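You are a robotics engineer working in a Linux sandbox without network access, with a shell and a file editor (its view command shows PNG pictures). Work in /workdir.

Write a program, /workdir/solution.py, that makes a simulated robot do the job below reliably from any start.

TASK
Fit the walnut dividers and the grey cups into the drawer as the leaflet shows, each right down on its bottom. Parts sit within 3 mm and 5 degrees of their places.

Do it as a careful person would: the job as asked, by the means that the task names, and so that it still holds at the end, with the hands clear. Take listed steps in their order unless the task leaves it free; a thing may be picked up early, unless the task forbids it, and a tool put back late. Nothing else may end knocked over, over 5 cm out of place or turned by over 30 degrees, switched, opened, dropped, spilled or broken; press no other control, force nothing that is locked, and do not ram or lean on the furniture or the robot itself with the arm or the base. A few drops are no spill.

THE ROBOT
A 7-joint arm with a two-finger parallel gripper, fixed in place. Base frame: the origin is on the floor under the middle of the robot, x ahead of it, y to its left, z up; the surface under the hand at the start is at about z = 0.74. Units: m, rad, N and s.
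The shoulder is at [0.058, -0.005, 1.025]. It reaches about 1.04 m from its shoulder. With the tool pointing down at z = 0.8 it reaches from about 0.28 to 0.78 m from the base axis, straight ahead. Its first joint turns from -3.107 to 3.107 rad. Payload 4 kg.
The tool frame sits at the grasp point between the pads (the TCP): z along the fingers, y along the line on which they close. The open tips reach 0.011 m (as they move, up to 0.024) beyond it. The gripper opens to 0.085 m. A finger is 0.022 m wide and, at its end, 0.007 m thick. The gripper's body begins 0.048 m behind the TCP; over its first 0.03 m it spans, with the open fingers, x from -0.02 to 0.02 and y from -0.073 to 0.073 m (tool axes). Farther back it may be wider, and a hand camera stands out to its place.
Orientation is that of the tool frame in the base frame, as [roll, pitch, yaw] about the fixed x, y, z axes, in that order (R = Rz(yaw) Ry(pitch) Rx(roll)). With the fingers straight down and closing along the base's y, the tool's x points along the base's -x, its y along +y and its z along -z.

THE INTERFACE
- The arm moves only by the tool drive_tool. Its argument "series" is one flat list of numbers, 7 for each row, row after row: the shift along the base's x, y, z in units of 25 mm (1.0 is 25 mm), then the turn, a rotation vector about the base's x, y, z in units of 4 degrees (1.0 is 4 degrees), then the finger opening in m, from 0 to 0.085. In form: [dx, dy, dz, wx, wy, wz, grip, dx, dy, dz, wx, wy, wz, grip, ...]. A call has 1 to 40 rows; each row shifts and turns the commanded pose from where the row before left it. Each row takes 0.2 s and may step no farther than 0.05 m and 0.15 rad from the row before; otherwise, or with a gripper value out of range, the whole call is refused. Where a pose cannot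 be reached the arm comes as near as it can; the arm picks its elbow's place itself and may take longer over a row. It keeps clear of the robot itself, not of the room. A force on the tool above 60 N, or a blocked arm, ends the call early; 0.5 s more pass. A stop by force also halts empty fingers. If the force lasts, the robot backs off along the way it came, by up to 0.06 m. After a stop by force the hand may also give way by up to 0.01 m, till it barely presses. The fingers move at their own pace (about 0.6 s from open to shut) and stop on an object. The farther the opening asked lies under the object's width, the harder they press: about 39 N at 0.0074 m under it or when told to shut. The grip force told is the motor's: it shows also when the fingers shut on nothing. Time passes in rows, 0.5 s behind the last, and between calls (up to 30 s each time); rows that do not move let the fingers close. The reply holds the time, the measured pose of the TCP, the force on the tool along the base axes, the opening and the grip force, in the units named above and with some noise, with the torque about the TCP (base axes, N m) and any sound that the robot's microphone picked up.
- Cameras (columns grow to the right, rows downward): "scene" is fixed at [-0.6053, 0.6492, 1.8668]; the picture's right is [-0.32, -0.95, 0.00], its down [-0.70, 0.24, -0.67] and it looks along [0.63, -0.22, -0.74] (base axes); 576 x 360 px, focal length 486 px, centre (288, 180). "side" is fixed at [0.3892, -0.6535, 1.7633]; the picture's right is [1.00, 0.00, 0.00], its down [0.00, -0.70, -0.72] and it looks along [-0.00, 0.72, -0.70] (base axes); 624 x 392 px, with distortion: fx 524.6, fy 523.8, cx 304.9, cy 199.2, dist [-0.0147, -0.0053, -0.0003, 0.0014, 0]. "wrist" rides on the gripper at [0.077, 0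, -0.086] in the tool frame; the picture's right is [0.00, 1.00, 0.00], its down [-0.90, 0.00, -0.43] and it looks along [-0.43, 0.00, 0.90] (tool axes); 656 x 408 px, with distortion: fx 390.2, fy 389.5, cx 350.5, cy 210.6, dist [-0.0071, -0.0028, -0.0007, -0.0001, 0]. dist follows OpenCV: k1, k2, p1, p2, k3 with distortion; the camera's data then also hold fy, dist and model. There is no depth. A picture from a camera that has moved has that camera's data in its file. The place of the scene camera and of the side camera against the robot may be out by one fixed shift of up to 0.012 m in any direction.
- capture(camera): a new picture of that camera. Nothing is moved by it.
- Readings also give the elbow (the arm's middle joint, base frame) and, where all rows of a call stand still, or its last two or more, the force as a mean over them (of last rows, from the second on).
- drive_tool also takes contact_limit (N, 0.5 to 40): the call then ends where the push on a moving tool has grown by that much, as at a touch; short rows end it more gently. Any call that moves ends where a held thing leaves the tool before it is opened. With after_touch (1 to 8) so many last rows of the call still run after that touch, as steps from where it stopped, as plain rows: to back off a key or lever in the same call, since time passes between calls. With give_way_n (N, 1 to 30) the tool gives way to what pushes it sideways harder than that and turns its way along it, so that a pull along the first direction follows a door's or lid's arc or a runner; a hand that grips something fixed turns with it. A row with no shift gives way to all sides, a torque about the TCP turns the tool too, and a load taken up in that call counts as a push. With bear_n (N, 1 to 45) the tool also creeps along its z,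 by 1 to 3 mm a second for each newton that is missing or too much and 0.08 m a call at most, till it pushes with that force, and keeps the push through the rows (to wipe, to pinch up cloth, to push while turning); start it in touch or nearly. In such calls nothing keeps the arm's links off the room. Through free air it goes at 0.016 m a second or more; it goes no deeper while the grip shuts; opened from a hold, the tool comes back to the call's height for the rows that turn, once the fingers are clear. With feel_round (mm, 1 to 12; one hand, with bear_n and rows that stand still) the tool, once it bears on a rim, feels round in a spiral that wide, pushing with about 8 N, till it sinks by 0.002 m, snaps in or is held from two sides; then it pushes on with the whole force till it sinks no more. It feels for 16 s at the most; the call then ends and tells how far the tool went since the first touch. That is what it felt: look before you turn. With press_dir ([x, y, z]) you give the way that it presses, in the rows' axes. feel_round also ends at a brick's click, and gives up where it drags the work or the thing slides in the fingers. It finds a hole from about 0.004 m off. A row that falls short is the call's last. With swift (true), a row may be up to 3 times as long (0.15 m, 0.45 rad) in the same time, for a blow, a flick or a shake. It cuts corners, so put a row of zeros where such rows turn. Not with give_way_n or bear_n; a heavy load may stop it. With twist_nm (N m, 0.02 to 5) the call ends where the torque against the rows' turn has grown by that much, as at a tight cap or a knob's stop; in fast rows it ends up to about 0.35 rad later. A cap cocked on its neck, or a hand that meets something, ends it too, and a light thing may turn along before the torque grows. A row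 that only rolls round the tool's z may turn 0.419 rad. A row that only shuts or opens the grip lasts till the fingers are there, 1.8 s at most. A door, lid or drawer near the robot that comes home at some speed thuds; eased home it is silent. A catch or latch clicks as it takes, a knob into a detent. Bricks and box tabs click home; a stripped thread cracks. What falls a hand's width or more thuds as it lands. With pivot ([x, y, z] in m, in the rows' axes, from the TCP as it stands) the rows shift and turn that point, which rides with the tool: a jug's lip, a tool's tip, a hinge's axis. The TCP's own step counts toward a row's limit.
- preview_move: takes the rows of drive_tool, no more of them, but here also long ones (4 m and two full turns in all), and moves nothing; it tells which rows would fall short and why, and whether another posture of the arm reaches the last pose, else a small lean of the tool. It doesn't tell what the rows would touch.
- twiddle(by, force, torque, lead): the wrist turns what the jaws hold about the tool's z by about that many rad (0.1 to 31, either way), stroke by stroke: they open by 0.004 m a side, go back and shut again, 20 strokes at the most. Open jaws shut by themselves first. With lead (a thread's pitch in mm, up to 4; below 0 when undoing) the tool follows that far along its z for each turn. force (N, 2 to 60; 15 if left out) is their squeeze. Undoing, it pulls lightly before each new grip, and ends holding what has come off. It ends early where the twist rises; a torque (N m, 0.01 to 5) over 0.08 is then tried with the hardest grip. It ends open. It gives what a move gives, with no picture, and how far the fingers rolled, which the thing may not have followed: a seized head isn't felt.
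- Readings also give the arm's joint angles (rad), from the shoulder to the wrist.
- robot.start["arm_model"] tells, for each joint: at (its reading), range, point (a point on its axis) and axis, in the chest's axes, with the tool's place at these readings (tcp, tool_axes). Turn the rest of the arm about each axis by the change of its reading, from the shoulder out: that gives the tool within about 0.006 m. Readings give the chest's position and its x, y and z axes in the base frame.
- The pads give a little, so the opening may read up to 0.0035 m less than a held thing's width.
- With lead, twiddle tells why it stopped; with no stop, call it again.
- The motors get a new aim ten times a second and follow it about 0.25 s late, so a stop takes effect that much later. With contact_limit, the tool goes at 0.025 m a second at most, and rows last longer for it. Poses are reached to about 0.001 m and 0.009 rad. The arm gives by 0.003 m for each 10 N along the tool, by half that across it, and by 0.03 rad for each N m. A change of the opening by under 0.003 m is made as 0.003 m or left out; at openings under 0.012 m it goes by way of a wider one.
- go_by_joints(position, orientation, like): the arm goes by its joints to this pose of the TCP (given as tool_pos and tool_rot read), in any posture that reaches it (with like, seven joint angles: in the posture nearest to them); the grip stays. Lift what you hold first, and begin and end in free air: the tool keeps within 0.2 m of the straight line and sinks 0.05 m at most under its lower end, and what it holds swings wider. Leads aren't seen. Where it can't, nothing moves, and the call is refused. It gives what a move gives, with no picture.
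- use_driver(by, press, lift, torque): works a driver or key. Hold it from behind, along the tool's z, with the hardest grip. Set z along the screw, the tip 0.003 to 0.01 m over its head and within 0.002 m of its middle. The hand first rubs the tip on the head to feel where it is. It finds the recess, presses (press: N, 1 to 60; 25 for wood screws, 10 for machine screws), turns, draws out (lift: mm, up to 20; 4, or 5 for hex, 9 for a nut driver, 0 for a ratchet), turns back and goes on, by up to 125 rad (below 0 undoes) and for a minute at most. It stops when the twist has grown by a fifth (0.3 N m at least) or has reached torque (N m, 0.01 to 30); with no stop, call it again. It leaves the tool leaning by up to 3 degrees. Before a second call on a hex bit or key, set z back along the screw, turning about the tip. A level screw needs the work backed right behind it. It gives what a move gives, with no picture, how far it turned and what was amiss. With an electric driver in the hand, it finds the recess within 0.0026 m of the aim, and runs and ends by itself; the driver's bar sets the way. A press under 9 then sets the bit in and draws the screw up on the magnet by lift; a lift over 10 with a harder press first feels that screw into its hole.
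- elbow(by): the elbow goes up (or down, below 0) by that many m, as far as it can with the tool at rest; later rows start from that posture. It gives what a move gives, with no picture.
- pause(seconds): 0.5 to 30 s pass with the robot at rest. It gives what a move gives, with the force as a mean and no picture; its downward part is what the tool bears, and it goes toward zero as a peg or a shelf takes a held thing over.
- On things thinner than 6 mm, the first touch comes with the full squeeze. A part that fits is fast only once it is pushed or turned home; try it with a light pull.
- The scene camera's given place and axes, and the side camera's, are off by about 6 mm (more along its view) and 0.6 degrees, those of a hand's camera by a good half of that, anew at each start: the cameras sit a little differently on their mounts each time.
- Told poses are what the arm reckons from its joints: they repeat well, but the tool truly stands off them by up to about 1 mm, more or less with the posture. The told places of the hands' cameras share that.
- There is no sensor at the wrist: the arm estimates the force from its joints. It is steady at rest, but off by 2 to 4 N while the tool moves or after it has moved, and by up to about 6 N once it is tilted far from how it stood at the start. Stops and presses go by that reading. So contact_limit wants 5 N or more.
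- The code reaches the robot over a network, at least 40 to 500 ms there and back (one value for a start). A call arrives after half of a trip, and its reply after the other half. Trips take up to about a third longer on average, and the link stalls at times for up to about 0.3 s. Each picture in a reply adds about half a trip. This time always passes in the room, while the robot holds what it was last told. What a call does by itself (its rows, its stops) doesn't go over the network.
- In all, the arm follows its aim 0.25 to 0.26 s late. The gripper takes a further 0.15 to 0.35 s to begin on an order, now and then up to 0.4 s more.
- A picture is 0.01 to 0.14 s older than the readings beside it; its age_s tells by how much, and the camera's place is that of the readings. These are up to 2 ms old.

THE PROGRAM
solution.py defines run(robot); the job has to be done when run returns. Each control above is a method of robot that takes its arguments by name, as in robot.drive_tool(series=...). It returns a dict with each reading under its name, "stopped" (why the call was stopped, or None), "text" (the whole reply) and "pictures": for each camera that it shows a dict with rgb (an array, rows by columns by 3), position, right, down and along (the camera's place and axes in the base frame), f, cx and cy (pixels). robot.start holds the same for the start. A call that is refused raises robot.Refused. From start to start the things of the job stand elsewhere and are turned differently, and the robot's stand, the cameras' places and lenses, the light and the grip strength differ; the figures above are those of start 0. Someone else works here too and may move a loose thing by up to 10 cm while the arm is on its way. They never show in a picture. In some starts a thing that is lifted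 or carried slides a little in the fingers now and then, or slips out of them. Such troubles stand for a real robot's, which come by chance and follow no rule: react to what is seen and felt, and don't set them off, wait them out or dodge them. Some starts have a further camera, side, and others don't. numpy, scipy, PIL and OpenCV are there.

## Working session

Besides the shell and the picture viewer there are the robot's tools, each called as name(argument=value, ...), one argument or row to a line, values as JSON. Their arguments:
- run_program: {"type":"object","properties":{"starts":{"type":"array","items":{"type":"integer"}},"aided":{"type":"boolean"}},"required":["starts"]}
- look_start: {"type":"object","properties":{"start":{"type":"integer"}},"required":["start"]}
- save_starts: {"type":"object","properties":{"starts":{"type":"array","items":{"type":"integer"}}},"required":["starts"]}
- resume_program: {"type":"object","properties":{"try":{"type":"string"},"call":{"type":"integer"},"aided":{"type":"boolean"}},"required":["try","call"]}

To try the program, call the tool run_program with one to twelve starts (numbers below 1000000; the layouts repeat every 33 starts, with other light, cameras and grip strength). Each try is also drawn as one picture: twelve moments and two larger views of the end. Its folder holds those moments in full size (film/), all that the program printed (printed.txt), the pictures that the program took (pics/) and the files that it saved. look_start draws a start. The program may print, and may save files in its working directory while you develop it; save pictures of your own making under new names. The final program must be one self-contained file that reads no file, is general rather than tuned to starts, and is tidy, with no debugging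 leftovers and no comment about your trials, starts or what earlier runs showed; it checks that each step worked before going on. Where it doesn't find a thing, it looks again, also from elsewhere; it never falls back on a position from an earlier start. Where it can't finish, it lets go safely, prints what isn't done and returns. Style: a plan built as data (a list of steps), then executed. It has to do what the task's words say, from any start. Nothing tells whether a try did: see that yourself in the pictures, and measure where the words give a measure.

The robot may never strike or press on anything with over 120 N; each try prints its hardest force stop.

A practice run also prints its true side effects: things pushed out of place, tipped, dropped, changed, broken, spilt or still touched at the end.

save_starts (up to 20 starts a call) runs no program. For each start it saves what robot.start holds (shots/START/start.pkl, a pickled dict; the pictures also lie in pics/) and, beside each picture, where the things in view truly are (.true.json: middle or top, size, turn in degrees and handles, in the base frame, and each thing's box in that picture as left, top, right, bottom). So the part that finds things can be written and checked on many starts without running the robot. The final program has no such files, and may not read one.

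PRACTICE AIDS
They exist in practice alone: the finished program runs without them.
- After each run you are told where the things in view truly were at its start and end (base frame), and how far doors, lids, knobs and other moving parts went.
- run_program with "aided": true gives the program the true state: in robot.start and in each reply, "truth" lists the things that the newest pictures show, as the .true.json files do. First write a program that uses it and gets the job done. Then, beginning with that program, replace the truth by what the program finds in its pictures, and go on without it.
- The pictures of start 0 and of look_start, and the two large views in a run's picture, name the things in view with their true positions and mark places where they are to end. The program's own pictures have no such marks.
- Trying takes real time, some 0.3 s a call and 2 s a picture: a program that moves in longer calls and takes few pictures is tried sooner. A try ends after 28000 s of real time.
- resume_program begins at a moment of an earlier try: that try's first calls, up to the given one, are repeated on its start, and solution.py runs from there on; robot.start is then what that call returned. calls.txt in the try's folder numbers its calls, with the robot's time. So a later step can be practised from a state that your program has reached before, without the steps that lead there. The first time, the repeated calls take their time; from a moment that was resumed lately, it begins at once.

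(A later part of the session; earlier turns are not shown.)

View /workdir/v/m782.png

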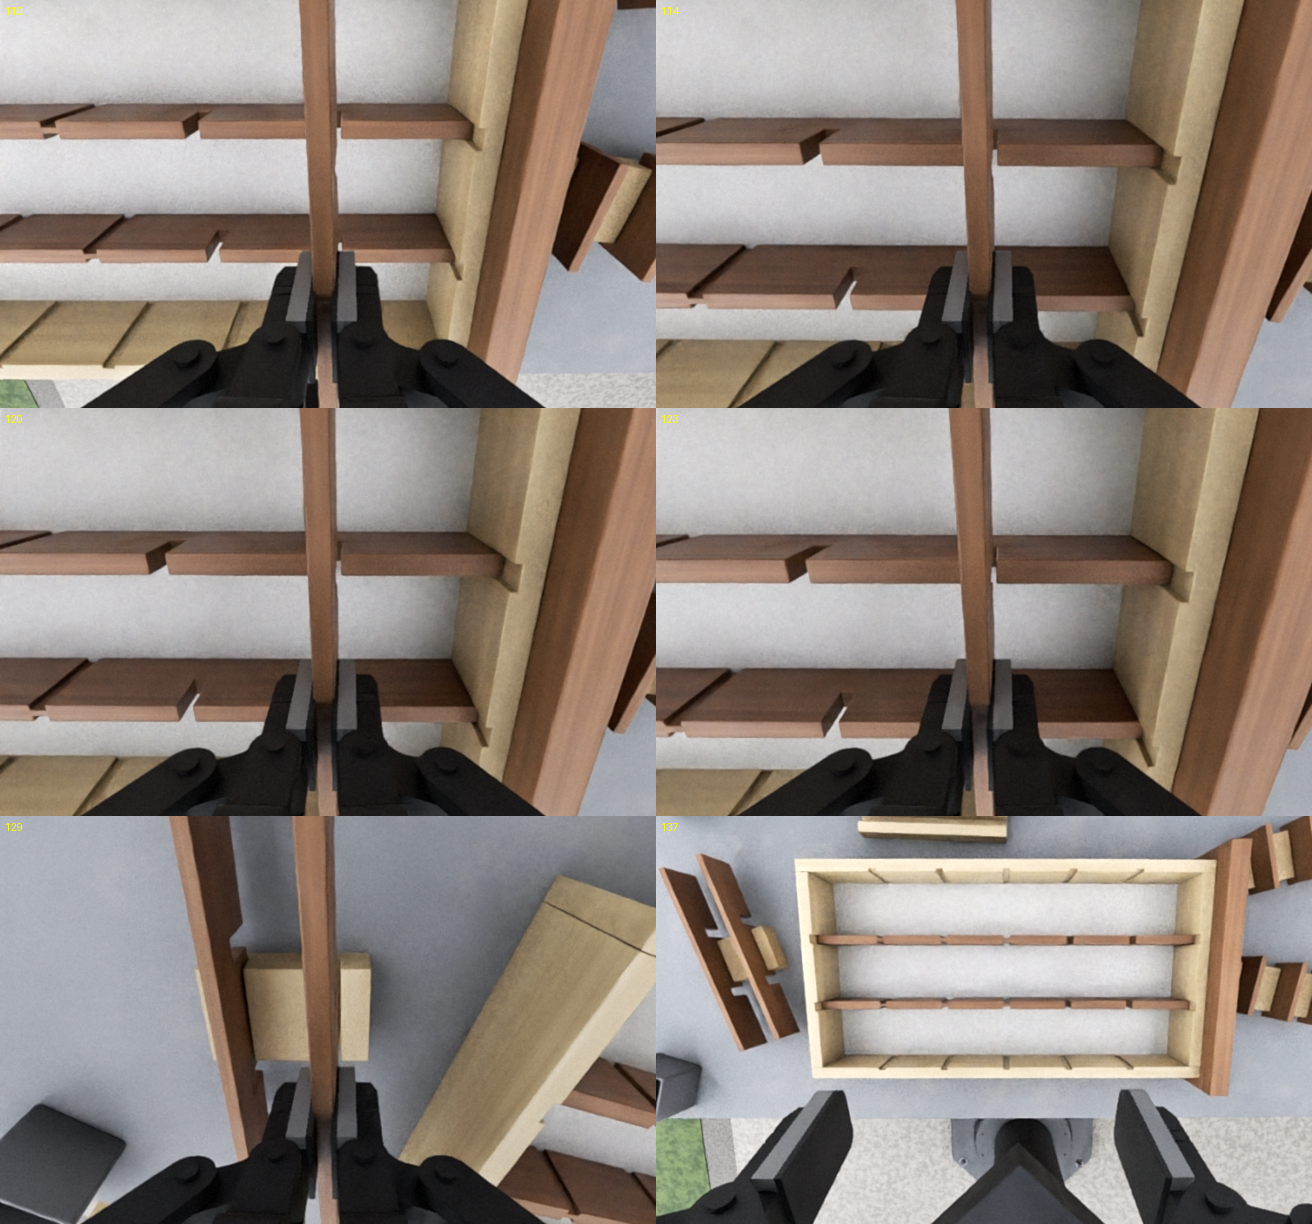

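```bash
cd /workdir; for d in runs/071_start* runs/072_start*; do cmp -s $d/solution.py solution.py || echo "DIFFERS $d"; sed "s|^|${d##*start}: |" $d/printed.txt | cut -c1-150; done; echo; echo "slips: $(cat runs/07[12]_start*/printed.txt | grep -c 'left the tool') in $(grep -l 'left the tool' runs/07[12]_start*/printed.txt | wc -l) tries"; md5sum solution.py
```

```text
759: Setback with a short divider of panel 5: the short divider did not come up: stopped in row 8: the held thing left the tool; the commanded pose is
759: Setback with a short divider of panel 5: the arm was stopped on its way: stopped in row 19: the held thing left the tool; the commanded pose is n
761: Setback with a cup of panel 6: the cup does not stand as it seemed to.
762: Setback with a long divider of panel 2: the long divider did not come up: stopped in row 8: the held thing left the tool; the commanded pose is n
762: Setback with a short divider of panel 4: the arm was stopped on its way: stopped in row 1: the held thing left the tool; the commanded pose is no
762: Setback with a short divider of panel 4: the short divider did not come up: stopped in row 8: the held thing left the tool; the commanded pose is
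762: Setback with a short divider of panel 5: no short divider can be taken.
763: Setback with a short divider of panel 5: the arm was stopped on its way: stopped in row 1: the held thing left the tool; the commanded pose is no
764: Setback with a long divider of panel 2: the arm was stopped on its way: stopped in row 4: the held thing left the tool; the commanded pose is now
764: Setback with a short divider of panel 5: the short divider has moved in the fingers.
764: Setback with a cup of panel 6: the cup did not come up: stopped in row 8: the held thing left the tool; the commanded pose is now the measured on
766: Setback with a short divider of panel 5: the short divider did not come up: stopped in row 8: the held thing left the tool; the commanded pose is
766: Setback with a short divider of panel 5: the short divider did not come up: stopped in row 8: the held thing left the tool; the commanded pose is
767: Setback with a cup of panel 6: the cup has moved in the fingers.
768: Setback with a short divider of panel 5: the arm was stopped on its way: stopped in row 11: the held thing left the tool; the commanded pose is n
768: Setback with a short divider of panel 5: the fingers did not close on the short divider.
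769: Setback with a cup of panel 6: the arm was stopped on its way: stopped in row 4: the held thing left the tool; the commanded pose is now the meas
769: Setback with a cup of panel 6: the fingers did not close on the cup.
769: Setback with a cup of panel 6: the arm was stopped on its way: stopped in row 4: the held thing left the tool; the commanded pose is now the meas
771: Setback with a crossbar of panel 3: the crossbar did not come up: stopped in row 8: the held thing left the tool; the commanded pose is now the m
778: Setback with a long divider of panel 2: the long divider did not come up: stopped in row 8: the held thing left the tool; the commanded pose is n
779: Setback with a short divider of panel 5: the short divider did not come up: stopped in row 8: the held thing left the tool; the commanded pose is
779: Setback with a short divider of panel 5: the short divider has moved in the fingers.
781: Setback with a cup of panel 6: the cup does not stand as it seemed to.
782: Setback with a crossbar of panel 3: the crossbar does not go in.

slips: 16 in 10 tries
e6358b686bf8f07c9752186eb521172b  solution.py
```

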